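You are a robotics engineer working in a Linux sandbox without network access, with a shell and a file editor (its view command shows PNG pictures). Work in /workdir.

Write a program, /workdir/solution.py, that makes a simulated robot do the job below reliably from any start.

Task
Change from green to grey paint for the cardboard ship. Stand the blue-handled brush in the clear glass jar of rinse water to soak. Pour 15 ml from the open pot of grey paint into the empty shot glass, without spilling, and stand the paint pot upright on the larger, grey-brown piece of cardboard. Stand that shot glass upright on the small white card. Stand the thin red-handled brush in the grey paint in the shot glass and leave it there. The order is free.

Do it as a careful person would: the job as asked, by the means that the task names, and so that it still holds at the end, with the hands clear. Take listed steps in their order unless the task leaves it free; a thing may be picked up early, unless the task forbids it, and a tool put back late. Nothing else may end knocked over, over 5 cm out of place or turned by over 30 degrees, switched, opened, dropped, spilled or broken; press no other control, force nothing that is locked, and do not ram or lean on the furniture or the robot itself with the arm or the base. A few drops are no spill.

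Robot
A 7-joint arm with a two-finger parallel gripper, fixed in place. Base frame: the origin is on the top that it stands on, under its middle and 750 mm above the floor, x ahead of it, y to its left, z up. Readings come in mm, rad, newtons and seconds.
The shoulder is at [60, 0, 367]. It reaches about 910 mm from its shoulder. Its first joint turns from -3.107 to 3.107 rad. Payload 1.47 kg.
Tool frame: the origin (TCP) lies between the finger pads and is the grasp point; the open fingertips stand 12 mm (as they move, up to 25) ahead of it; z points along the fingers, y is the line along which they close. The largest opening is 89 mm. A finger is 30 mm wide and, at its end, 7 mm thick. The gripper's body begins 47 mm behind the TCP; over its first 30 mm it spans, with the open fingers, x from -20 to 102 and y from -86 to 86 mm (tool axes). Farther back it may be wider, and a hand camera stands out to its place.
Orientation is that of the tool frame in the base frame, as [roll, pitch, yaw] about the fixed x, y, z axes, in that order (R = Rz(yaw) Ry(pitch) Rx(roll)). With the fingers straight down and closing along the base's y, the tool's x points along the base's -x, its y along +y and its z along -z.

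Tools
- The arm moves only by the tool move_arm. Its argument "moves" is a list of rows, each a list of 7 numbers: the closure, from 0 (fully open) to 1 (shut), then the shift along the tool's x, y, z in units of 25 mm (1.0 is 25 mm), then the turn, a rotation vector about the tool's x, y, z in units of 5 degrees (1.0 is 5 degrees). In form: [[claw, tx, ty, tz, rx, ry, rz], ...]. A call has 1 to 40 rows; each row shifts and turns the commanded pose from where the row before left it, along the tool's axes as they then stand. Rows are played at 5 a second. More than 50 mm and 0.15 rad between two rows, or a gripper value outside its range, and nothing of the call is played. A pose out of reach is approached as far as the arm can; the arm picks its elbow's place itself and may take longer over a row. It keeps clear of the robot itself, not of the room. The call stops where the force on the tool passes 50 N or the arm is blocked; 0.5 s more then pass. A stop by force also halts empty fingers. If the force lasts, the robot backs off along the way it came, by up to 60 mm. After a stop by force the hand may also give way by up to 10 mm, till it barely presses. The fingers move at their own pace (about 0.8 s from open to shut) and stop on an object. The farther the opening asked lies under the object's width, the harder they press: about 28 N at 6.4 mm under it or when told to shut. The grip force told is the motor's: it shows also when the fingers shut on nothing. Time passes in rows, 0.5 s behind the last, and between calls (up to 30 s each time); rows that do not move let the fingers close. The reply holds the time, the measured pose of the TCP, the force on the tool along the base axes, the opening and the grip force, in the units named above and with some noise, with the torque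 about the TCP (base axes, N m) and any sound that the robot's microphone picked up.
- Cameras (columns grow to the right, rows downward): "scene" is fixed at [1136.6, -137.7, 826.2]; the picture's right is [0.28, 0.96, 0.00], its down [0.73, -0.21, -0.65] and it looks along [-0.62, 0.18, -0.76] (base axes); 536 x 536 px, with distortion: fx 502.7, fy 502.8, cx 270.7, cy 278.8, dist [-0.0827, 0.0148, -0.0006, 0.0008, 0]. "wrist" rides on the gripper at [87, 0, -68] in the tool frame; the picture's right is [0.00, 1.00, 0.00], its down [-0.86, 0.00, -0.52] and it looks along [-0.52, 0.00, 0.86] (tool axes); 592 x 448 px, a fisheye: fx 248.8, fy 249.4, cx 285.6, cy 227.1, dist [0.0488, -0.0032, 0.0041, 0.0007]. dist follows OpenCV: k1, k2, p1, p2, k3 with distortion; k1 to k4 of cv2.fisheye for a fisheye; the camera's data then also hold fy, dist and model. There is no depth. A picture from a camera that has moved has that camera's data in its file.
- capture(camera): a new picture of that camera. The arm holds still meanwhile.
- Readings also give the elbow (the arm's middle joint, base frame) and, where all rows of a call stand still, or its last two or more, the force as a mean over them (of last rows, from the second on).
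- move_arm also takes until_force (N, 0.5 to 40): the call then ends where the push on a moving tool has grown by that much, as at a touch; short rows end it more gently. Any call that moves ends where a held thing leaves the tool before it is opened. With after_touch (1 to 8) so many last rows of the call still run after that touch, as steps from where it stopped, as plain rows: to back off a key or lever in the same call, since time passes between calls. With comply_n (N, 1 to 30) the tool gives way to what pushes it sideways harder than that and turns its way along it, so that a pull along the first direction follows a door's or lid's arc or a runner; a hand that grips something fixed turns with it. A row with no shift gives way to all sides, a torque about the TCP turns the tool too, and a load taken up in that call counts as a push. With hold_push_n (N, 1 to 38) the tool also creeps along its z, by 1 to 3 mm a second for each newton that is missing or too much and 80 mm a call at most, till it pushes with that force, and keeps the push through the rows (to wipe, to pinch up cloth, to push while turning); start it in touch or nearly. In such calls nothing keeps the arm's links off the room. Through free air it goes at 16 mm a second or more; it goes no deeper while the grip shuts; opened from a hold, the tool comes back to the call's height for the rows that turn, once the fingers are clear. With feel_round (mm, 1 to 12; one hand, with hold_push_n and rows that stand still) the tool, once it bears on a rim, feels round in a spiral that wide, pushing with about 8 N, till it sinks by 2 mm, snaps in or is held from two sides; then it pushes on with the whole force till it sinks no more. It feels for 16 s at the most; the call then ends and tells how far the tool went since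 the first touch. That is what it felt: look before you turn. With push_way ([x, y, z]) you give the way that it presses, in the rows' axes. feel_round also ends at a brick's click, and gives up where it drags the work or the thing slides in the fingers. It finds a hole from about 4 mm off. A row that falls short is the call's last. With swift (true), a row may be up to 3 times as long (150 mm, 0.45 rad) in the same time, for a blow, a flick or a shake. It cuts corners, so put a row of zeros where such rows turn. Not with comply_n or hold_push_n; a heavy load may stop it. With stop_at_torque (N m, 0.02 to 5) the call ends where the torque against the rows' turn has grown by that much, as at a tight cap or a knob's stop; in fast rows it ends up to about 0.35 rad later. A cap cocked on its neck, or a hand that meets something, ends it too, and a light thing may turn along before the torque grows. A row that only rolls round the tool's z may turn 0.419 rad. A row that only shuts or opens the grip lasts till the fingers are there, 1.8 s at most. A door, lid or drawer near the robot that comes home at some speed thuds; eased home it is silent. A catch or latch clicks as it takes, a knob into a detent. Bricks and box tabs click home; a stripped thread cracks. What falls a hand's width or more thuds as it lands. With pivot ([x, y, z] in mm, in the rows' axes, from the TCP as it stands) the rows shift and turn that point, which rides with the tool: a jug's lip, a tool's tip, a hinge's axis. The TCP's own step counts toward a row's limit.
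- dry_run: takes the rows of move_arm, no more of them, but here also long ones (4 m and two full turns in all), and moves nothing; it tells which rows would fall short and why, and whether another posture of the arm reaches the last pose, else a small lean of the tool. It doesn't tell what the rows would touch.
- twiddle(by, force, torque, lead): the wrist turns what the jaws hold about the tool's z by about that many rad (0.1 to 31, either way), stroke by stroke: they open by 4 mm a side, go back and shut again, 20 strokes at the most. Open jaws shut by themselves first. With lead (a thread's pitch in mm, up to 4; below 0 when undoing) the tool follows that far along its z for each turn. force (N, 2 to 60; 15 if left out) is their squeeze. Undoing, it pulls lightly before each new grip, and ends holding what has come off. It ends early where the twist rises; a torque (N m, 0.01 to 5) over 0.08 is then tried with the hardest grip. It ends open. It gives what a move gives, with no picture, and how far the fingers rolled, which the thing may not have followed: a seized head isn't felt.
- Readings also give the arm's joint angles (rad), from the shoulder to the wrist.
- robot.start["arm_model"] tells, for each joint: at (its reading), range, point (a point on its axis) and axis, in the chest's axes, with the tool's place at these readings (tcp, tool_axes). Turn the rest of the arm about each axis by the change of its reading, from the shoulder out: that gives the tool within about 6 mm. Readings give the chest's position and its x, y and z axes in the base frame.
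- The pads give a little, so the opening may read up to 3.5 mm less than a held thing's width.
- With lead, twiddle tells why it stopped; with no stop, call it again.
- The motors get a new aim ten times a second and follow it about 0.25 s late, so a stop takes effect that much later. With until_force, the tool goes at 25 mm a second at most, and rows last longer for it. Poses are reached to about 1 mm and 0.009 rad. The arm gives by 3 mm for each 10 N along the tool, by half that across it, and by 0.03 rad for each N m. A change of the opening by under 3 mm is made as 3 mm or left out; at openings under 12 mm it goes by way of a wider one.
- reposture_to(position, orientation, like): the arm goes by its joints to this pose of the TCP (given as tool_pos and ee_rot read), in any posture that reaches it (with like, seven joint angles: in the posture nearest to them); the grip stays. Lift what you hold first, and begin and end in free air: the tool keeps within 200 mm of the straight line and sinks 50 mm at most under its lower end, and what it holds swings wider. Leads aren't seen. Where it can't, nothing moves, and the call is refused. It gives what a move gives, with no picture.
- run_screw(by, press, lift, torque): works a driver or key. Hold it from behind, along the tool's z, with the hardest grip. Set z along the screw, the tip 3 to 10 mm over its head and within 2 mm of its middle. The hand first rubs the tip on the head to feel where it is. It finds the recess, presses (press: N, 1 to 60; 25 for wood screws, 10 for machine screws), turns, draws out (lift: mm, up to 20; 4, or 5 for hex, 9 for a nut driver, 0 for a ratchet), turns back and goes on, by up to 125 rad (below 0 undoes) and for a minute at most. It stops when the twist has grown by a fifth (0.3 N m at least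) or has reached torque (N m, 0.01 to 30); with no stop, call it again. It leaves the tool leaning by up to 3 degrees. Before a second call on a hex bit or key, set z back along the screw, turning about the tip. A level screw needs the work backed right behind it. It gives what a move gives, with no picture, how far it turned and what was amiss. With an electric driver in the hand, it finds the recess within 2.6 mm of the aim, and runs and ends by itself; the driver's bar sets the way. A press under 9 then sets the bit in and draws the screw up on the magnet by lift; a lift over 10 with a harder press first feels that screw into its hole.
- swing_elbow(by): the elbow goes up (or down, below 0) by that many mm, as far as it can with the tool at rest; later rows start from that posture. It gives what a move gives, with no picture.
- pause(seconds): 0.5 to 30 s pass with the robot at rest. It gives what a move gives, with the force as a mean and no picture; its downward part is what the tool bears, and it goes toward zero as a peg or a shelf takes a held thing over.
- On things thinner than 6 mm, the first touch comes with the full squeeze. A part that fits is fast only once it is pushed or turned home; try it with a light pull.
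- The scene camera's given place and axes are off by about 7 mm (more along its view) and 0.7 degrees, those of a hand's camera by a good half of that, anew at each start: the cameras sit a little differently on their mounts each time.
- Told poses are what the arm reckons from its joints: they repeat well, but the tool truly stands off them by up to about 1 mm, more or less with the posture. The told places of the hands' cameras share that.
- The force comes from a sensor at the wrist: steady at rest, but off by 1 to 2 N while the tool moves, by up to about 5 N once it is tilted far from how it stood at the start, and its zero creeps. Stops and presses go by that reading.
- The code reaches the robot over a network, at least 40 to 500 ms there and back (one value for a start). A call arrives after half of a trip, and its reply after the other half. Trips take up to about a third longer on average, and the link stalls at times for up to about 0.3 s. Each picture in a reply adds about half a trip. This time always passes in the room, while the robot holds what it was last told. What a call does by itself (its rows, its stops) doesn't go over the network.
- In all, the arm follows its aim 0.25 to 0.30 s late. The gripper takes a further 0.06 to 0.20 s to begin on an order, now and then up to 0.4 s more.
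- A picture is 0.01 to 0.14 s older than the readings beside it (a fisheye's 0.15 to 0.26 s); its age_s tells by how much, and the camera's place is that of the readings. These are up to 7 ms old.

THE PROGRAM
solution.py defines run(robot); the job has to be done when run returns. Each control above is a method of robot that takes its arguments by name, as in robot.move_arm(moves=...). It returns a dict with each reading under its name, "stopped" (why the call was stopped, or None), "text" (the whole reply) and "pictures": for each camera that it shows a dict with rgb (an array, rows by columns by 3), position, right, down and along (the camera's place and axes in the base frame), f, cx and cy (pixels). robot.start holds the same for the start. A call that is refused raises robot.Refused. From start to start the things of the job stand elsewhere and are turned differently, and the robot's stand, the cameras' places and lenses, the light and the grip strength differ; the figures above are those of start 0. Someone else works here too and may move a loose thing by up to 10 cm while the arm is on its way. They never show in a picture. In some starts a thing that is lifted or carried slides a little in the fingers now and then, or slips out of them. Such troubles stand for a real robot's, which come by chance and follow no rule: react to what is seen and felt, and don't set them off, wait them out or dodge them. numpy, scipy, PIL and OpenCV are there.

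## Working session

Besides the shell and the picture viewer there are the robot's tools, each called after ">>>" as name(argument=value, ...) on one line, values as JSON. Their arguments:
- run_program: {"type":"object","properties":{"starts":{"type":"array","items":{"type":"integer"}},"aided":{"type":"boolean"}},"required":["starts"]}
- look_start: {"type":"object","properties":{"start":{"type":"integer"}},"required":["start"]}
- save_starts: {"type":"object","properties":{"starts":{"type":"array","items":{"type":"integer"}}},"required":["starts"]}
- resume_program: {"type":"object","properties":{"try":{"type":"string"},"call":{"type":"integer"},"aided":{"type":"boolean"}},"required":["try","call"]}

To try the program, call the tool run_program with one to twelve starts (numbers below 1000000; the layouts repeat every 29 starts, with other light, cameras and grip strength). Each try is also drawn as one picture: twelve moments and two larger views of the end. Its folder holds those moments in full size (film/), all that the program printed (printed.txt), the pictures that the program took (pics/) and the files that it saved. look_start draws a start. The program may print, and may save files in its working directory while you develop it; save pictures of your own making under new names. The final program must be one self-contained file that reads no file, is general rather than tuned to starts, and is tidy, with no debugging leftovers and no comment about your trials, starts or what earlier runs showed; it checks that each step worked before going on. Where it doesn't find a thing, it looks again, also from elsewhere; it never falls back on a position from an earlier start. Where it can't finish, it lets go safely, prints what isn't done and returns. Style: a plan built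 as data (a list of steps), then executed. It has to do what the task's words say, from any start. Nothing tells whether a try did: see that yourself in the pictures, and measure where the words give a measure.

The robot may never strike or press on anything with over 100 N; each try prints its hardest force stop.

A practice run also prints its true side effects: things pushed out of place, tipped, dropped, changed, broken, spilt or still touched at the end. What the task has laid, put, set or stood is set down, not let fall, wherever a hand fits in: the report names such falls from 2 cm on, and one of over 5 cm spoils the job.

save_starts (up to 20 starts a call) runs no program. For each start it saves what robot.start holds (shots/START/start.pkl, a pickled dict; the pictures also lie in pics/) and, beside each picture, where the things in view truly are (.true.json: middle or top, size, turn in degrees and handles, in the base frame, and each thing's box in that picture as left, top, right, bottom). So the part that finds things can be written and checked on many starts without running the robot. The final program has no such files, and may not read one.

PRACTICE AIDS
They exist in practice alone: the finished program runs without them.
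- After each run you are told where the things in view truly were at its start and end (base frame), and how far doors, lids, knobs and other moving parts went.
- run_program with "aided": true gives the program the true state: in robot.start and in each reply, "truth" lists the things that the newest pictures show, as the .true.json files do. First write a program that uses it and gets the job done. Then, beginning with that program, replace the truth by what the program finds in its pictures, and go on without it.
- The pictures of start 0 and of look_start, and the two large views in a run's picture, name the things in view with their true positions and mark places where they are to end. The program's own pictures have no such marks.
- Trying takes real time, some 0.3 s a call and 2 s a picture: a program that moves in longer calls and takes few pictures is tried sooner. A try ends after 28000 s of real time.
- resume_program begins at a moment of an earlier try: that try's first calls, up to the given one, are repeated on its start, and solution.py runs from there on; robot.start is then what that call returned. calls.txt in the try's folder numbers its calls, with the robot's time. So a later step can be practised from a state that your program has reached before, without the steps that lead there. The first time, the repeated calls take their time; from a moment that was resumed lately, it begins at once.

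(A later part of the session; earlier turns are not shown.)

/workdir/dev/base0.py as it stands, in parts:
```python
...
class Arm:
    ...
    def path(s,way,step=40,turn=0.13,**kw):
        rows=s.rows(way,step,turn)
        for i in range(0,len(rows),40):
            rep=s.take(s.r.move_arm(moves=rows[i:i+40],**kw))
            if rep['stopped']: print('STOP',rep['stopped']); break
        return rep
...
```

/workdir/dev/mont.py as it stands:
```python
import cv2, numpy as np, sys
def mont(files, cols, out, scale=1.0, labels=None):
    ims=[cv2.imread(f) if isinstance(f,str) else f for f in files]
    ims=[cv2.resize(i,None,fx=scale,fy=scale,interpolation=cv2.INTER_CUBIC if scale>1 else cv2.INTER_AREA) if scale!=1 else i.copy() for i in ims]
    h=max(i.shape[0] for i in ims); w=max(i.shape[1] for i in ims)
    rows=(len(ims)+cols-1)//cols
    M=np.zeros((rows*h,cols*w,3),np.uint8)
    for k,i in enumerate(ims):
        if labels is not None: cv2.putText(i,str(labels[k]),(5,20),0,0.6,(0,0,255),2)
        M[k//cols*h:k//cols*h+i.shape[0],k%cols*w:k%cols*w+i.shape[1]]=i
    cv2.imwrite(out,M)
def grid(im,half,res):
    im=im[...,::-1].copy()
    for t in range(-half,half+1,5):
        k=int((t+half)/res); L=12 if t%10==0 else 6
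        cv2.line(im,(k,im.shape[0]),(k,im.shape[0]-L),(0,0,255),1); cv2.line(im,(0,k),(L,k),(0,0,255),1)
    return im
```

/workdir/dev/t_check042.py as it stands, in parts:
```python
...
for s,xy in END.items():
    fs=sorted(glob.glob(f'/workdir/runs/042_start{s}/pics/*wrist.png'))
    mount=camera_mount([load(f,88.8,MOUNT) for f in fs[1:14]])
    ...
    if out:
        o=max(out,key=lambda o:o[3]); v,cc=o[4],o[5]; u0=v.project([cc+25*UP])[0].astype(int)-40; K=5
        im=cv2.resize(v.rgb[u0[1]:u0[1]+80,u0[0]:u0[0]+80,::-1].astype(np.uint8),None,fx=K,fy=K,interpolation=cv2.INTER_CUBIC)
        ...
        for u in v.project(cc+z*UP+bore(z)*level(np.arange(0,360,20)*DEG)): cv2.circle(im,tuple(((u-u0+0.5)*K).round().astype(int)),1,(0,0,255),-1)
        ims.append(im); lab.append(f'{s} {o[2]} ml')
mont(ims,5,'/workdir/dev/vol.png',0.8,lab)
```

>>> run_program(starts=[1011,1014,1018], aided=true)

```text
start 1011: the program ran to its end; ended at 501 s after 239 calls; force stops 0; side effects: none; picture: runs/044_start1011/film.png
truly, at the start (base frame, mm): flat paint brush middle [492.0, 337.0, 4.0], turned 38.0 degrees; rinse jar middle [519.0, 133.0, 43.0], turned -40.0 degrees; grey paint pot middle [344.0, 457.0, 25.0], turned 125.0 degrees; empty shot glass middle [563.0, 639.0, 25.0], turned -178.0 degrees; cardboard test panel middle [250.0, 228.0, 1.0], turned 52.0 degrees; white name card middle [412.0, 391.0, 1.0], turned 41.0 degrees; round paint brush middle [202.0, 301.0, 3.0], turned -120.0 degrees
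truly, at the end (base frame, mm): flat paint brush middle [542.0, 164.0, 114.0], turned -130.0 degrees; rinse jar middle [519.0, 133.0, 43.0], turned -40.0 degrees; grey paint pot middle [252.0, 227.0, 27.0], turned 135.0 degrees; empty shot glass middle [413.0, 392.0, 26.0], turned -149.0 degrees; cardboard test panel middle [250.0, 228.0, 1.0], turned 52.0 degrees; white name card middle [412.0, 391.0, 1.0], turned 41.0 degrees; round paint brush middle [441.0, 420.0, 87.0], turned -132.0 degrees; red flag middle [669.0, 338.0, 188.0], turned -141.0 degrees; red paint pot cap middle [279.0, -18.0, 48.0], turned -135.0 degrees
truly, parts that move: dryer switch slides from 0 (shut) to 22 (open) mm: -0 at the start, -0 to -0 on the way, -0 at the end; glue gun switch slides from 0 (shut) to 12 (open) mm: 0 at the start, 0 to 0 on the way, 0 at the end; hot glue stick in the gun slides from 0 (shut) to 46 (open) mm: 0 at the start, 0 to 0 on the way, 0 at the end; glue gun trigger slides from 0 (shut) to 11 (open) mm: -0 at the start, -0 to -0 on the way, -0 at the end; gun turret turns from 0 (shut) to 70 (open) degrees: 45 at the start, 45 to 45 on the way, 45 at the end
find the things on the desk
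practice: glass on the card first
pour 15 ml of grey paint into the shot glass
  the paint can be gauged only against the bare desk
stand the paint pot on the cardboard
stand the shot glass on the white card
stand the blue brush in the rinse jar
stand the red brush in the shot glass
take the hand away
About 15.3 ml of grey paint were poured.

start 1014: the program ran to its end; ended at 514 s after 239 calls; force stops 0; side effects: none; picture: runs/044_start1014/film.png
truly, at the start (base frame, mm): flat paint brush middle [524.0, 412.0, 4.0], turned -143.0 degrees; rinse jar middle [494.0, 140.0, 43.0], turned 33.0 degrees; grey paint pot middle [402.0, 575.0, 25.0], turned 179.0 degrees; empty shot glass middle [330.0, 424.0, 25.0], turned -15.0 degrees; cardboard test panel middle [182.0, 344.0, 1.0], turned -97.0 degrees; white name card middle [606.0, 616.0, 1.0], turned -57.0 degrees; round paint brush middle [321.0, 196.0, 3.0], turned 52.0 degrees; green paint bottle cap middle [513.0, -67.0, 100.0], turned -135.0 degrees; red paint pot cap middle [315.0, 18.0, 48.0], turned -135.0 degrees; green paint bottle middle [513.0, -67.0, 52.0], turned -135.0 degrees; red paint pot middle [315.0, 18.0, 25.0], turned -135.0 degrees; grey paint pot cap middle [403.0, -49.0, 6.0], turned -135.0 degrees; red flag middle [705.0, 374.0, 188.0], turned -140.0 degrees; brush pot middle [534.0, -216.0, 63.0], turned -135.0 degrees
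truly, at the end (base frame, mm): flat paint brush middle [530.0, 148.0, 113.0], turned -166.0 degrees; rinse jar middle [494.0, 140.0, 43.0], turned 33.0 degrees; grey paint pot middle [183.0, 343.0, 27.0], turned -45.0 degrees; empty shot glass middle [606.0, 616.0, 26.0], turned -103.0 degrees; cardboard test panel middle [182.0, 344.0, 1.0], turned -97.0 degrees; white name card middle [606.0, 616.0, 1.0], turned -57.0 degrees; round paint brush middle [632.0, 646.0, 87.0], turned -131.0 degrees; red paint pot cap middle [315.0, 18.0, 48.0], turned -135.0 degrees; red flag middle [705.0, 374.0, 188.0], turned -140.0 degrees; red paint pot middle [315.0, 18.0, 25.0], turned -135.0 degrees
truly, parts that move: dryer switch slides from 0 (shut) to 22 (open) mm: -0 at the start, -0 to -0 on the way, -0 at the end; glue gun switch slides from 0 (shut) to 12 (open) mm: 0 at the start, 0 to 0 on the way, 0 at the end; hot glue stick in the gun slides from 0 (shut) to 46 (open) mm: 0 at the start, 0 to 0 on the way, 0 at the end; glue gun trigger slides from 0 (shut) to 11 (open) mm: -0 at the start, -0 to -0 on the way, -0 at the end; gun turret turns from 0 (shut) to 70 (open) degrees: 45 at the start, 45 to 45 on the way, 45 at the end
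find the things on the desk
practice: glass on the card first
pour 15 ml of grey paint into the shot glass
  the place is out of the arm's reach
stand the paint pot on the cardboard
stand the shot glass on the white card
stand the blue brush in the rinse jar
stand the red brush in the shot glass
take the hand away
About 14.9 ml of grey paint were poured.

start 1018: the program ran to its end; ended at 496 s after 264 calls; force stops 0; side effects: none; picture: runs/044_start1018/film.png
truly, at the start (base frame, mm): flat paint brush middle [571.0, 433.0, 4.0], turned 46.0 degrees; rinse jar middle [555.0, 216.0, 43.0], turned 96.0 degrees; grey paint pot middle [289.0, 371.0, 25.0], turned -10.0 degrees; empty shot glass middle [523.0, 648.0, 25.0], turned -90.0 degrees; cardboard test panel middle [144.0, 299.0, 1.0], turned 152.0 degrees; white name card middle [442.0, 582.0, 1.0], turned 100.0 degrees; round paint brush middle [497.0, 140.0, 3.0], turned 142.0 degrees; red paint pot cap middle [350.0, 53.0, 48.0], turned -135.0 degrees; green paint bottle cap middle [548.0, -32.0, 100.0], turned -135.0 degrees; red paint pot middle [350.0, 53.0, 25.0], turned -135.0 degrees; grey paint pot cap middle [438.0, -14.0, 6.0], turned -135.0 degrees; green paint bottle middle [548.0, -32.0, 52.0], turned -135.0 degrees; dryer switch middle [212.0, -92.0, 50.0], slid to -0.0 (shut 0.0, open 22.0); hair dryer middle [257.0, -77.0, 28.0], turned -135.0 degrees; brush pot middle [569.0, -180.0, 63.0], turned -135.0 degrees; red flag middle [740.0, 409.0, 188.0], turned -141.0 degrees
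truly, at the end (base frame, mm): flat paint brush middle [577.0, 245.0, 114.0], turned -129.0 degrees; rinse jar middle [555.0, 216.0, 43.0], turned 96.0 degrees; grey paint pot middle [155.0, 312.0, 27.0], turned -171.0 degrees; empty shot glass middle [441.0, 583.0, 26.0], turned -75.0 degrees; cardboard test panel middle [144.0, 299.0, 1.0], turned 152.0 degrees; white name card middle [442.0, 582.0, 1.0], turned 100.0 degrees; round paint brush middle [463.0, 616.0, 87.0], turned -124.0 degrees; red paint pot cap middle [350.0, 53.0, 48.0], turned -135.0 degrees; red paint pot middle [350.0, 53.0, 25.0], turned -135.0 degrees
truly, parts that move: dryer switch slides from 0 (shut) to 22 (open) mm: -0 at the start, -0 to -0 on the way, -0 at the end; hot glue stick in the gun slides from 0 (shut) to 46 (open) mm: 0 at the start, 0 to 0 on the way, 0 at the end; glue gun switch slides from 0 (shut) to 12 (open) mm: 0 at the start, 0 to 0 on the way, 0 at the end; glue gun trigger slides from 0 (shut) to 11 (open) mm: -0 at the start, -0 to -0 on the way, -0 at the end; gun turret turns from 0 (shut) to 70 (open) degrees: 45 at the start, 45 to 45 on the way, 45 at the end
find the things on the desk
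practice: glass on the card first
pour 15 ml of grey paint into the shot glass
  the place is out of the arm's reach
stand the paint pot on the cardboard
stand the shot glass on the white card
  the shot glass is not in the hand
stand the blue brush in the rinse jar
stand the red brush in the shot glass
  the red brush is not in the hand
take the hand away
About 14.7 ml of grey paint were poured.
```

```bash
cd /workdir; cp dev/final_c.py solution.py; md5sum solution.py
```

```text
2a4a73ef3ed01b7c77a3dea1f6480f85  solution.py
```

>>> run_program(starts=[1020,1021,1022,1023,1024,1025,1026,1027,1028,1029], aided=false)

```text
start 1020: the program ran to its end; ended at 434 s after 193 calls; force stops 0; side effects: none; picture: runs/045_start1020/film.png
truly, at the start (base frame, mm): flat paint brush middle [498.0, 408.0, 4.0], turned -137.0 degrees; rinse jar middle [488.0, 144.0, 43.0], turned -84.0 degrees; grey paint pot middle [419.0, 518.0, 25.0], turned -58.0 degrees; empty shot glass middle [484.0, 581.0, 25.0], turned -28.0 degrees; cardboard test panel middle [206.0, 291.0, 1.0], turned -152.0 degrees; white name card middle [561.0, 632.0, 1.0], turned -83.0 degrees; round paint brush middle [279.0, 150.0, 3.0], turned -102.0 degrees; red flag middle [669.0, 338.0, 188.0], turned -140.0 degrees; cardboard ship middle [685.0, 353.0, 93.0], turned -140.0 degrees; gun turret middle [742.0, 414.0, 99.0], turned to 45.0 degrees (shut 0.0, open 70.0); shot glass of paint middle [638.0, 456.0, 25.0], turned -135.0 degrees
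truly, at the end (base frame, mm): flat paint brush middle [524.0, 156.0, 113.0], turned -160.0 degrees; rinse jar middle [488.0, 144.0, 43.0], turned -84.0 degrees; grey paint pot middle [205.0, 292.0, 27.0], turned 29.0 degrees; empty shot glass middle [562.0, 634.0, 26.0], turned -60.0 degrees; cardboard test panel middle [206.0, 291.0, 1.0], turned -152.0 degrees; white name card middle [561.0, 632.0, 1.0], turned -83.0 degrees; round paint brush middle [586.0, 666.0, 87.0], turned -127.0 degrees; red flag middle [669.0, 338.0, 188.0], turned -140.0 degrees; red paint pot cap middle [279.0, -18.0, 48.0], turned -135.0 degrees
truly, parts that move: gun turret turns from 0 (shut) to 70 (open) degrees: 45 at the start, 45 to 45 on the way, 45 at the end; dryer switch slides from 0 (shut) to 22 (open) mm: -0 at the start, -0 to -0 on the way, -0 at the end; glue gun switch slides from 0 (shut) to 12 (open) mm: 0 at the start, 0 to 0 on the way, 0 at the end; hot glue stick in the gun slides from 0 (shut) to 46 (open) mm: 0 at the start, 0 to 0 on the way, 0 at the end; glue gun trigger slides from 0 (shut) to 11 (open) mm: -0 at the start, -0 to -0 on the way, -0 at the end
find the things on the desk
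pour 15 ml of grey paint into the shot glass
stand the paint pot on the cardboard
stand the shot glass on the white card
stand the blue brush in the rinse jar
stand the red brush in the shot glass
take the hand away
About 14.5 ml of grey paint were poured.

start 1021: the program ran to its end; ended at 493 s after 269 calls; force stops 0; side effects: none; picture: runs/045_start1021/film.png
truly, at the start (base frame, mm): flat paint brush middle [530.0, 274.0, 4.0], turned -35.0 degrees; rinse jar middle [465.0, 113.0, 43.0], turned 28.0 degrees; grey paint pot middle [334.0, 494.0, 25.0], turned 174.0 degrees; empty shot glass middle [570.0, 545.0, 25.0], turned 78.0 degrees; cardboard test panel middle [206.0, 340.0, 1.0], turned 144.0 degrees; white name card middle [441.0, 600.0, 1.0], turned -46.0 degrees; round paint brush middle [287.0, 187.0, 3.0], turned -115.0 degrees; red paint pot cap middle [350.0, 53.0, 48.0], turned -135.0 degrees; red paint pot middle [350.0, 53.0, 25.0], turned -135.0 degrees
truly, at the end (base frame, mm): flat paint brush middle [501.0, 122.0, 113.0], turned -166.0 degrees; rinse jar middle [465.0, 113.0, 43.0], turned 28.0 degrees; grey paint pot middle [204.0, 341.0, 27.0], turned 100.0 degrees; empty shot glass middle [441.0, 602.0, 26.0], turned 98.0 degrees; cardboard test panel middle [206.0, 340.0, 1.0], turned 144.0 degrees; white name card middle [441.0, 600.0, 1.0], turned -46.0 degrees; round paint brush middle [476.0, 621.0, 88.0], turned -150.0 degrees; red paint pot cap middle [350.0, 53.0, 48.0], turned -135.0 degrees; red paint pot middle [350.0, 53.0, 25.0], turned -135.0 degrees
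truly, parts that move: dryer switch slides from 0 (shut) to 22 (open) mm: -0 at the start, -0 to -0 on the way, -0 at the end; glue gun trigger slides from 0 (shut) to 11 (open) mm: -0 at the start, -0 to -0 on the way, -0 at the end; glue gun switch slides from 0 (shut) to 12 (open) mm: 0 at the start, 0 to 0 on the way, 0 at the end; hot glue stick in the gun slides from 0 (shut) to 46 (open) mm: 0 at the start, 0 to 0 on the way, 0 at the end; gun turret turns from 0 (shut) to 70 (open) degrees: 45 at the start, 45 to 45 on the way, 45 at the end
find the things on the desk
pour 15 ml of grey paint into the shot glass
  the grey paint pot has slid in the fingers
  the grey paint pot has slid in the fingers
stand the paint pot on the cardboard
stand the shot glass on the white card
stand the blue brush in the rinse jar
stand the red brush in the shot glass
take the hand away
About 14.5 ml of grey paint were poured.

start 1022: the program ran to its end; ended at 432 s after 209 calls; force stops 0; side effects: none; picture: runs/045_start1022/film.png
truly, at the start (base frame, mm): flat paint brush middle [476.0, 416.0, 4.0], turned 66.0 degrees; rinse jar middle [469.0, 142.0, 43.0], turned -143.0 degrees; grey paint pot middle [337.0, 517.0, 25.0], turned 50.0 degrees; empty shot glass middle [511.0, 680.0, 25.0], turned 44.0 degrees; cardboard test panel middle [231.0, 383.0, 1.0], turned -98.0 degrees; white name card middle [593.0, 588.0, 1.0], turned 125.0 degrees; round paint brush middle [291.0, 187.0, 3.0], turned -91.0 degrees
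truly, at the end (base frame, mm): flat paint brush middle [506.0, 150.0, 112.0], turned -167.0 degrees; rinse jar middle [469.0, 142.0, 43.0], turned -143.0 degrees; grey paint pot middle [244.0, 385.0, 27.0], turned -101.0 degrees; empty shot glass middle [596.0, 590.0, 26.0], turned 34.0 degrees; cardboard test panel middle [231.0, 383.0, 1.0], turned -98.0 degrees; white name card middle [593.0, 588.0, 1.0], turned 125.0 degrees; round paint brush middle [622.0, 619.0, 87.0], turned -132.0 degrees; red paint pot cap middle [315.0, 18.0, 48.0], turned -135.0 degrees; red flag middle [705.0, 374.0, 188.0], turned -141.0 degrees; red paint pot middle [315.0, 18.0, 25.0], turned -135.0 degrees
truly, parts that move: dryer switch slides from 0 (shut) to 22 (open) mm: -0 at the start, -0 to -0 on the way, -0 at the end; glue gun switch slides from 0 (shut) to 12 (open) mm: 0 at the start, 0 to 0 on the way, 0 at the end; hot glue stick in the gun slides from 0 (shut) to 46 (open) mm: 0 at the start, 0 to 0 on the way, 0 at the end; glue gun trigger slides from 0 (shut) to 11 (open) mm: -0 at the start, -0 to -0 on the way, -0 at the end; gun turret turns from 0 (shut) to 70 (open) degrees: 45 at the start, 45 to 45 on the way, 45 at the end
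find the things on the desk
pour 15 ml of grey paint into the shot glass
stand the paint pot on the cardboard
stand the shot glass on the white card
stand the blue brush in the rinse jar
stand the red brush in the shot glass
take the hand away
About 15.5 ml of grey paint were poured.

start 1023: the program ran to its end; ended at 369 s after 192 calls; force stops 0; side effects: none; picture: runs/045_start1023/film.png
truly, at the start (base frame, mm): flat paint brush middle [537.0, -110.0, 4.0], turned -7.0 degrees; rinse jar middle [311.0, -420.0, 43.0], turned -163.0 degrees; grey paint pot middle [237.0, -9.0, 25.0], turned 21.0 degrees; empty shot glass middle [556.0, 39.0, 25.0], turned -132.0 degrees; cardboard test panel middle [393.0, 109.0, 1.0], turned 32.0 degrees; white name card middle [806.0, 105.0, 1.0], turned 142.0 degrees; round paint brush middle [184.0, -137.0, 3.0], turned 167.0 degrees; red flag middle [662.0, -234.0, 188.0], turned 174.0 degrees; red paint pot cap middle [135.0, -210.0, 48.0], turned 180.0 degrees; cardboard ship middle [684.0, -235.0, 93.0], turned 174.0 degrees; red paint pot middle [135.0, -210.0, 25.0], turned 180.0 degrees
truly, at the end (base frame, mm): flat paint brush middle [332.0, -451.0, 114.0], turned 127.0 degrees; rinse jar middle [311.0, -420.0, 43.0], turned -163.0 degrees; grey paint pot middle [392.0, 111.0, 27.0], turned -37.0 degrees; empty shot glass middle [804.0, 102.0, 26.0], turned -157.0 degrees; cardboard test panel middle [393.0, 109.0, 1.0], turned 32.0 degrees; white name card middle [806.0, 105.0, 1.0], turned 142.0 degrees; round paint brush middle [844.0, 107.0, 88.0], turned -172.0 degrees; red flag middle [662.0, -234.0, 188.0], turned 174.0 degrees; shot glass of paint middle [724.0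, -129.0, 25.0], turned 180.0 degrees
truly, parts that move: dryer switch slides from 0 (shut) to 22 (open) mm: -0 at the start, -0 to -0 on the way, -0 at the end; gun turret turns from 0 (shut) to 70 (open) degrees: 45 at the start, 45 to 45 on the way, 45 at the end
find the things on the desk
pour 15 ml of grey paint into the shot glass
stand the paint pot on the cardboard
stand the shot glass on the white card
stand the blue brush in the rinse jar
  the fingers did not close on the blue brush
stand the red brush in the shot glass
take the hand away
About 14.5 ml of grey paint were poured.

start 1024: the program ran to its end; ended at 377 s after 173 calls; force stops 0; side effects: none; picture: runs/045_start1024/film.png
truly, at the start (base frame, mm): flat paint brush middle [647.0, 83.0, 4.0], turned -168.0 degrees; rinse jar middle [245.0, -173.0, 43.0], turned 167.0 degrees; grey paint pot middle [411.0, -36.0, 25.0], turned -48.0 degrees; empty shot glass middle [511.0, 5.0, 25.0], turned 8.0 degrees; cardboard test panel middle [252.0, 20.0, 1.0], turned 23.0 degrees; white name card middle [889.0, -86.0, 1.0], turned -169.0 degrees; round paint brush middle [382.0, -201.0, 3.0], turned 54.0 degrees; red flag middle [662.0, -234.0, 188.0], turned 174.0 degrees; cardboard ship middle [684.0, -235.0, 93.0], turned 174.0 degrees; shot glass of paint middle [724.0, -129.0, 25.0], turned 180.0 degrees; gun turret middle [768.0, -233.0, 99.0], turned to 45.0 degrees (shut 0.0, open 70.0)
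truly, at the end (base frame, mm): flat paint brush middle [221.0, -202.0, 112.0], turned 47.0 degrees; rinse jar middle [245.0, -173.0, 43.0], turned 167.0 degrees; grey paint pot middle [255.0, 21.0, 27.0], turned 135.0 degrees; empty shot glass middle [874.0, -90.0, 26.0], turned -77.0 degrees; cardboard test panel middle [252.0, 20.0, 1.0], turned 23.0 degrees; white name card middle [889.0, -86.0, 1.0], turned -169.0 degrees; round paint brush middle [913.0, -93.0, 87.0], turned 174.0 degrees; red flag middle [662.0, -234.0, 188.0], turned 174.0 degrees; cardboard ship middle [684.0, -235.0, 93.0], turned 174.0 degrees; shot glass of paint middle [724.0, -129.0, 25.0], turned 180.0 degrees; gun turret middle [768.0, -233.0, 99.0], turned to 45.0 degrees (shut 0.0, open 70.0)
truly, parts that move: gun turret turns from 0 (shut) to 70 (open) degrees: 45 at the start, 45 to 45 on the way, 45 at the end; dryer switch slides from 0 (shut) to 22 (open) mm: -0 at the start, -0 to -0 on the way, -0 at the end
find the things on the desk
pour 15 ml of grey paint into the shot glass
stand the paint pot on the cardboard
stand the shot glass on the white card
stand the blue brush in the rinse jar
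stand the red brush in the shot glass
take the hand away
About 14.7 ml of grey paint were poured.

start 1025: the program ran to its end; ended at 339 s after 185 calls; force stops 0; side effects: none; picture: runs/045_start1025/film.png
truly, at the start (base frame, mm): flat paint brush middle [637.0, -110.0, 4.0], turned -7.0 degrees; rinse jar middle [486.0, -400.0, 43.0], turned -16.0 degrees; grey paint pot middle [371.0, 99.0, 25.0], turned 69.0 degrees; empty shot glass middle [837.0, 7.0, 25.0], turned -95.0 degrees; cardboard test panel middle [534.0, 26.0, 1.0], turned 137.0 degrees; white name card middle [812.0, 137.0, 1.0], turned -36.0 degrees; round paint brush middle [221.0, -52.0, 3.0], turned 71.0 degrees
truly, at the end (base frame, mm): flat paint brush middle [523.0, -405.0, 114.0], turned 170.0 degrees; rinse jar middle [486.0, -400.0, 43.0], turned -16.0 degrees; grey paint pot middle [535.0, 28.0, 27.0], turned -75.0 degrees; empty shot glass middle [815.0, 136.0, 26.0], turned -84.0 degrees; cardboard test panel middle [534.0, 26.0, 1.0], turned 137.0 degrees; white name card middle [812.0, 137.0, 1.0], turned -36.0 degrees; round paint brush middle [854.0, 141.0, 87.0], turned -172.0 degrees
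truly, parts that move: dryer switch slides from 0 (shut) to 22 (open) mm: -0 at the start, -0 to -0 on the way, -0 at the end; gun turret turns from 0 (shut) to 70 (open) degrees: 45 at the start, 45 to 45 on the way, 45 at the end; glue gun trigger slides from 0 (shut) to 11 (open) mm: -0 at the start, -0 to -0 on the way, -0 at the end
find the things on the desk
pour 15 ml of grey paint into the shot glass
stand the paint pot on the cardboard
stand the shot glass on the white card
stand the blue brush in the rinse jar
stand the red brush in the shot glass
take the hand away
About 14.9 ml of grey paint were poured.

start 1026: the program ran to its end; ended at 409 s after 206 calls; force stops 0; side effects: none; picture: runs/045_start1026/film.png
truly, at the start (base frame, mm): flat paint brush middle [792.0, 32.0, 4.0], turned -86.0 degrees; rinse jar middle [657.0, -409.0, 43.0], turned 177.0 degrees; grey paint pot middle [638.0, -9.0, 25.0], turned 10.0 degrees; empty shot glass middle [912.0, 47.0, 25.0], turned 132.0 degrees; cardboard test panel middle [359.0, 107.0, 1.0], turned -133.0 degrees; white name card middle [706.0, 102.0, 1.0], turned -65.0 degrees; round paint brush middle [449.0, -290.0, 3.0], turned -104.0 degrees; red paint pot cap middle [285.0, -210.0, 48.0], turned 180.0 degrees; red paint pot middle [285.0, -210.0, 25.0], turned 180.0 degrees; green paint bottle cap middle [365.0, -410.0, 100.0], turned 180.0 degrees; red flag middle [812.0, -234.0, 188.0], turned 174.0 degrees; grey paint pot cap middle [300.0, -320.0, 6.0], turned 180.0 degrees; green paint bottle middle [365.0, -410.0, 52.0], turned 180.0 degrees
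truly, at the end (base frame, mm): flat paint brush middle [688.0, -430.0, 113.0], turned 145.0 degrees; rinse jar middle [657.0, -409.0, 43.0], turned 177.0 degrees; grey paint pot middle [362.0, 110.0, 27.0], turned 64.0 degrees; empty shot glass middle [710.0, 102.0, 26.0], turned 90.0 degrees; cardboard test panel middle [359.0, 107.0, 1.0], turned -133.0 degrees; white name card middle [706.0, 102.0, 1.0], turned -65.0 degrees; round paint brush middle [748.0, 111.0, 88.0], turned -170.0 degrees; red paint pot cap middle [285.0, -210.0, 48.0], turned 180.0 degrees; red paint pot middle [285.0, -210.0, 25.0], turned 180.0 degrees; red flag middle [812.0, -234.0, 188.0], turned 174.0 degrees
truly, parts that move: dryer switch slides from 0 (shut) to 22 (open) mm: -0 at the start, -0 to -0 on the way, -0 at the end; gun turret turns from 0 (shut) to 70 (open) degrees: 45 at the start, 45 to 45 on the way, 45 at the end
find the things on the desk
pour 15 ml of grey paint into the shot glass
stand the paint pot on the cardboard
stand the shot glass on the white card
stand the blue brush in the rinse jar
  the blue brush has slid in the fingers
stand the red brush in the shot glass
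take the hand away
About 14.5 ml of grey paint were poured.

start 1027: the program ran to its end; ended at 439 s after 211 calls; force stops 0; side effects: none; picture: runs/045_start1027/film.png
truly, at the start (base frame, mm): flat paint brush middle [587.0, -110.0, 4.0], turned -7.0 degrees; rinse jar middle [338.0, -227.0, 43.0], turned -63.0 degrees; grey paint pot middle [411.0, 99.0, 25.0], turned 75.0 degrees; empty shot glass middle [476.0, 34.0, 25.0], turned -81.0 degrees; cardboard test panel middle [350.0, 10.0, 1.0], turned 180.0 degrees; white name card middle [883.0, -63.0, 1.0], turned -78.0 degrees; round paint brush middle [256.0, 25.0, 3.0], turned -96.0 degrees; red flag middle [712.0, -234.0, 188.0], turned 174.0 degrees; red paint pot cap middle [185.0, -210.0, 48.0], turned 180.0 degrees; green paint bottle cap middle [265.0, -410.0, 100.0], turned 180.0 degrees; red paint pot middle [185.0, -210.0, 25.0], turned 180.0 degrees; cardboard ship middle [734.0, -235.0, 93.0], turned 174.0 degrees
truly, at the end (base frame, mm): flat paint brush middle [368.0, -249.0, 114.0], turned 145.0 degrees; rinse jar middle [338.0, -227.0, 43.0], turned -63.0 degrees; grey paint pot middle [353.0, 16.0, 27.0], turned -163.0 degrees; empty shot glass middle [882.0, -63.0, 26.0], turned -132.0 degrees; cardboard test panel middle [350.0, 10.0, 1.0], turned 180.0 degrees; white name card middle [883.0, -63.0, 1.0], turned -78.0 degrees; round paint brush middle [905.0, -31.0, 88.0], turned -123.0 degrees; red flag middle [712.0, -234.0, 188.0], turned 174.0 degrees; shot glass of paint middle [774.0, -129.0, 25.0], turned 180.0 degrees; red paint pot cap middle [185.0, -210.0, 48.0], turned 180.0 degrees; cardboard ship middle [734.0, -235.0, 93.0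], turned 174.0 degrees
truly, parts that move: gun turret turns from 0 (shut) to 70 (open) degrees: 45 at the start, 45 to 45 on the way, 45 at the end; dryer switch slides from 0 (shut) to 22 (open) mm: -0 at the start, -0 to -0 on the way, -0 at the end
find the things on the desk
pour 15 ml of grey paint into the shot glass
  the grey paint pot has slid in the fingers
  the grey paint pot is not in the hand
stand the paint pot on the cardboard
stand the shot glass on the white card
stand the blue brush in the rinse jar
stand the red brush in the shot glass
  the arm stopped short (stopped in row 4: the held thing left the tool; the commanded pose is now the measured one)
take the hand away
About 14.5 ml of grey paint were poured.

start 1028: the program ran to its end; ended at 456 s after 226 calls; force stops 0; side effects: none; picture: runs/045_start1028/film.png
truly, at the start (base frame, mm): flat paint brush middle [588.0, 14.0, 4.0], turned 79.0 degrees; rinse jar middle [322.0, -289.0, 43.0], turned 141.0 degrees; grey paint pot middle [493.0, 18.0, 25.0], turned 114.0 degrees; empty shot glass middle [678.0, 86.0, 25.0], turned -138.0 degrees; cardboard test panel middle [302.0, 72.0, 1.0], turned 155.0 degrees; white name card middle [803.0, 115.0, 1.0], turned 66.0 degrees; round paint brush middle [240.0, -81.0, 3.0], turned -142.0 degrees; red flag middle [662.0, -234.0, 188.0], turned 174.0 degrees; green paint bottle cap middle [215.0, -410.0, 100.0], turned 180.0 degrees; green paint bottle middle [215.0, -410.0, 52.0], turned 180.0 degrees; red paint pot cap middle [135.0, -210.0, 48.0], turned 180.0 degrees; red paint pot middle [135.0, -210.0, 25.0], turned 180.0 degrees
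truly, at the end (base frame, mm): flat paint brush middle [358.0, -300.0, 114.0], turned 164.0 degrees; rinse jar middle [322.0, -289.0, 43.0], turned 141.0 degrees; grey paint pot middle [302.0, 69.0, 27.0], turned -70.0 degrees; empty shot glass middle [802.0, 112.0, 26.0], turned -145.0 degrees; cardboard test panel middle [302.0, 72.0, 1.0], turned 155.0 degrees; white name card middle [803.0, 115.0, 1.0], turned 66.0 degrees; round paint brush middle [827.0, 82.0, 87.0], turned 132.0 degrees; red flag middle [662.0, -234.0, 188.0], turned 174.0 degrees; shot glass of paint middle [724.0, -129.0, 25.0], turned 180.0 degrees
truly, parts that move: dryer switch slides from 0 (shut) to 22 (open) mm: -0 at the start, -0 to -0 on the way, -0 at the end; gun turret turns from 0 (shut) to 70 (open) degrees: 45 at the start, 45 to 45 on the way, 45 at the end
find the things on the desk
pour 15 ml of grey paint into the shot glass
stand the paint pot on the cardboard
stand the shot glass on the white card
stand the blue brush in the rinse jar
stand the red brush in the shot glass
  the red brush has slid in the fingers
  the load has slipped out of the fingers
take the hand away
About 14.7 ml of grey paint were poured.

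start 1029: the program ran to its end; ended at 347 s after 171 calls; force stops 0; side effects: none; picture: runs/045_start1029/film.png
truly, at the start (base frame, mm): flat paint brush middle [402.0, 480.0, 4.0], turned -38.0 degrees; rinse jar middle [540.0, -54.0, 43.0], turned -75.0 degrees; grey paint pot middle [356.0, 409.0, 25.0], turned 128.0 degrees; empty shot glass middle [292.0, 470.0, 25.0], turned 146.0 degrees; cardboard test panel middle [203.0, 322.0, 1.0], turned -82.0 degrees; white name card middle [463.0, 629.0, 1.0], turned 55.0 degrees; round paint brush middle [385.0, 81.0, 3.0], turned -133.0 degrees; red flag middle [634.0, 303.0, 188.0], turned -140.0 degrees; cardboard ship middle [650.0, 318.0, 93.0], turned -140.0 degrees; gun turret middle [707.0, 379.0, 99.0], turned to 45.0 degrees (shut 0.0, open 70.0); shot glass of paint middle [603.0, 420.0, 25.0], turned -135.0 degrees
truly, at the end (base frame, mm): flat paint brush middle [574.0, -37.0, 113.0], turned -158.0 degrees; rinse jar middle [540.0, -54.0, 43.0], turned -75.0 degrees; grey paint pot middle [202.0, 322.0, 27.0], turned 142.0 degrees; empty shot glass middle [463.0, 631.0, 26.0], turned 124.0 degrees; cardboard test panel middle [203.0, 322.0, 1.0], turned -82.0 degrees; white name card middle [463.0, 629.0, 1.0], turned 55.0 degrees; round paint brush middle [484.0, 665.0, 88.0], turned -122.0 degrees; red flag middle [634.0, 303.0, 188.0], turned -140.0 degrees; shot glass of paint middle [603.0, 420.0, 25.0], turned -135.0 degrees
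truly, parts that move: gun turret turns from 0 (shut) to 70 (open) degrees: 45 at the start, 45 to 45 on the way, 45 at the end; dryer switch slides from 0 (shut) to 22 (open) mm: -0 at the start, -0 to -0 on the way, -0 at the end; glue gun switch slides from 0 (shut) to 12 (open) mm: 0 at the start, 0 to 0 on the way, 0 at the end; glue gun trigger slides from 0 (shut) to 11 (open) mm: -0 at the start, -0 to -0 on the way, -0 at the end
find the things on the desk
pour 15 ml of grey paint into the shot glass
stand the paint pot on the cardboard
stand the shot glass on the white card
stand the blue brush in the rinse jar
  the fingers did not close on the blue brush
stand the red brush in the shot glass
take the hand away
About 15.1 ml of grey paint were poured.
```

```bash
cd /workdir; python3 - <<'E'
import sys,glob; sys.path.insert(0,'dev')
from mont import mont
a=sorted(glob.glob('runs/045_start1027/pics/*wrist.png')); b=sorted(glob.glob('runs/045_start1028/pics/*wrist.png'))
f=a[16:24]+a[-9:-5]+b[-10:-4]
mont(f,6,'dev/miss.png',0.48,labels=[x[14:18]+' '+x[-13:-10] for x in f])
E
sed -e 's/042_start/045_start/g' -e 's/^END=.*/END={1020:(562,634),1021:(441,602),1022:(596,590),1023:(804,102),1024:(874,-90),1025:(815,136),1026:(710,102),1027:(882,-63),1028:(802,112),1029:(463,631)}/' -e 's/o=max(out,key=lambda o:o\[3\])/o=out[-1]/' -e "s/lab.append(f'{s} {o\[2\]} ml')/lab.append(str(s))/" -e '/^    print(s,/d' dev/t_check042.py > dev/t_check045.py; python3 dev/t_check045.py; md5sum solution.py dev/final_c.py runs/045_start1029/solution.py; grep -nE "open\(|pickle|truth|start [0-9]" solution.py
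```

```text
2a4a73ef3ed01b7c77a3dea1f6480f85  solution.py
2a4a73ef3ed01b7c77a3dea1f6480f85  dev/final_c.py
2a4a73ef3ed01b7c77a3dea1f6480f85  runs/045_start1029/solution.py
```

View /workdir/dev/miss.png

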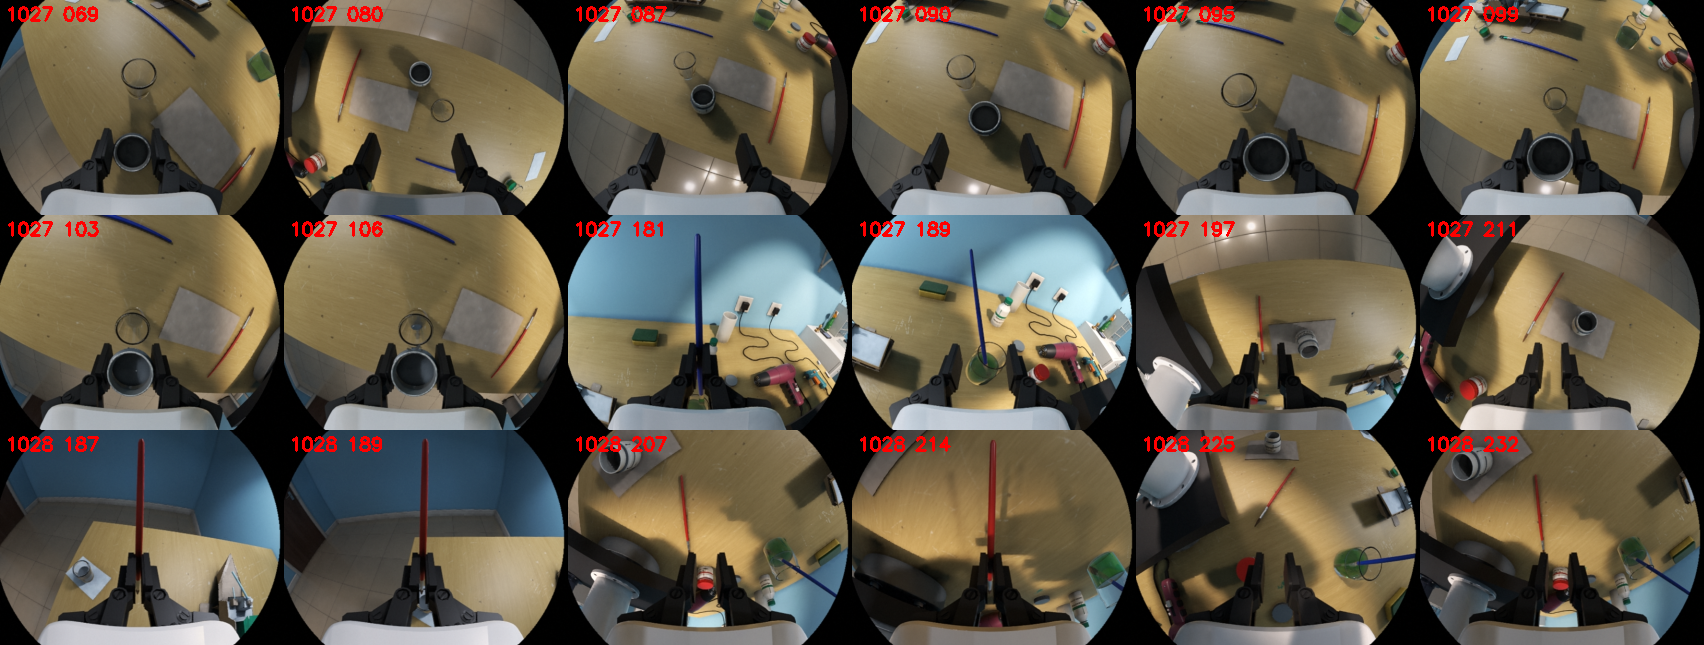

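View /workdir/dev/vol.png

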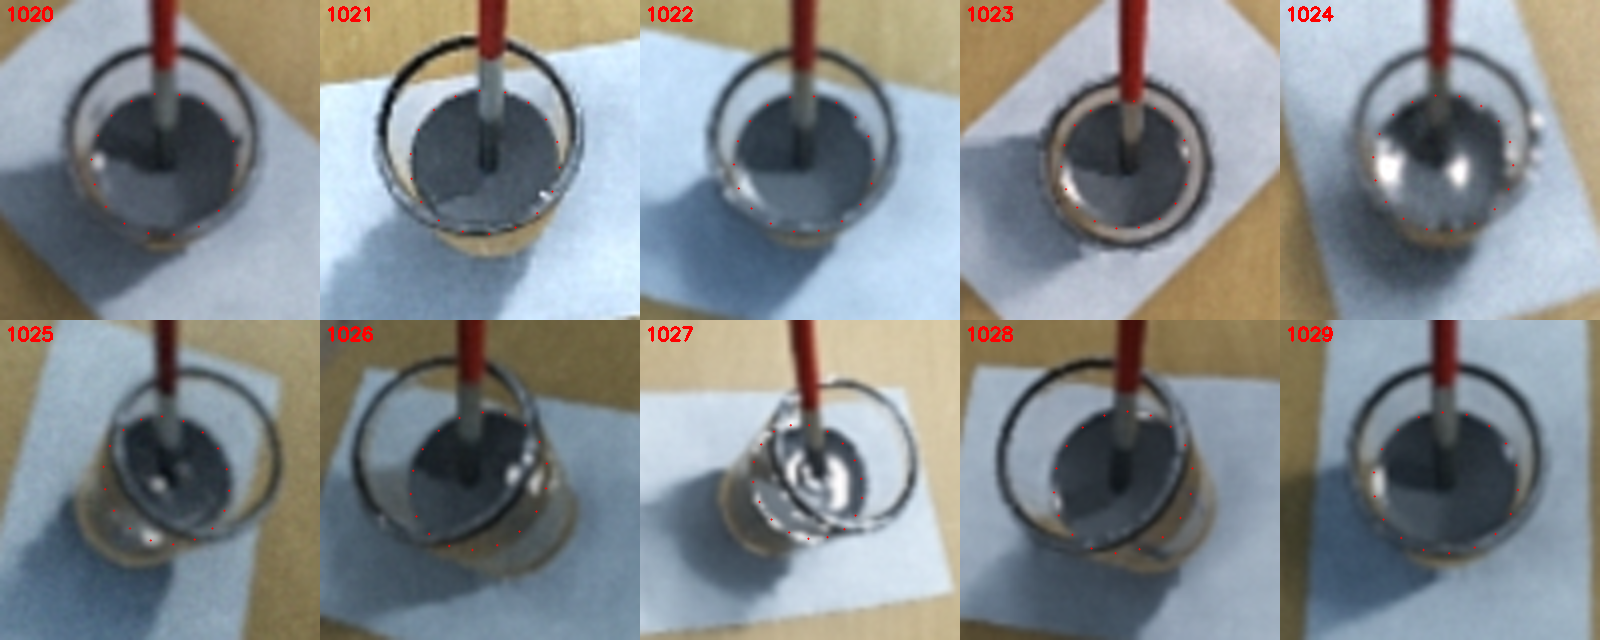

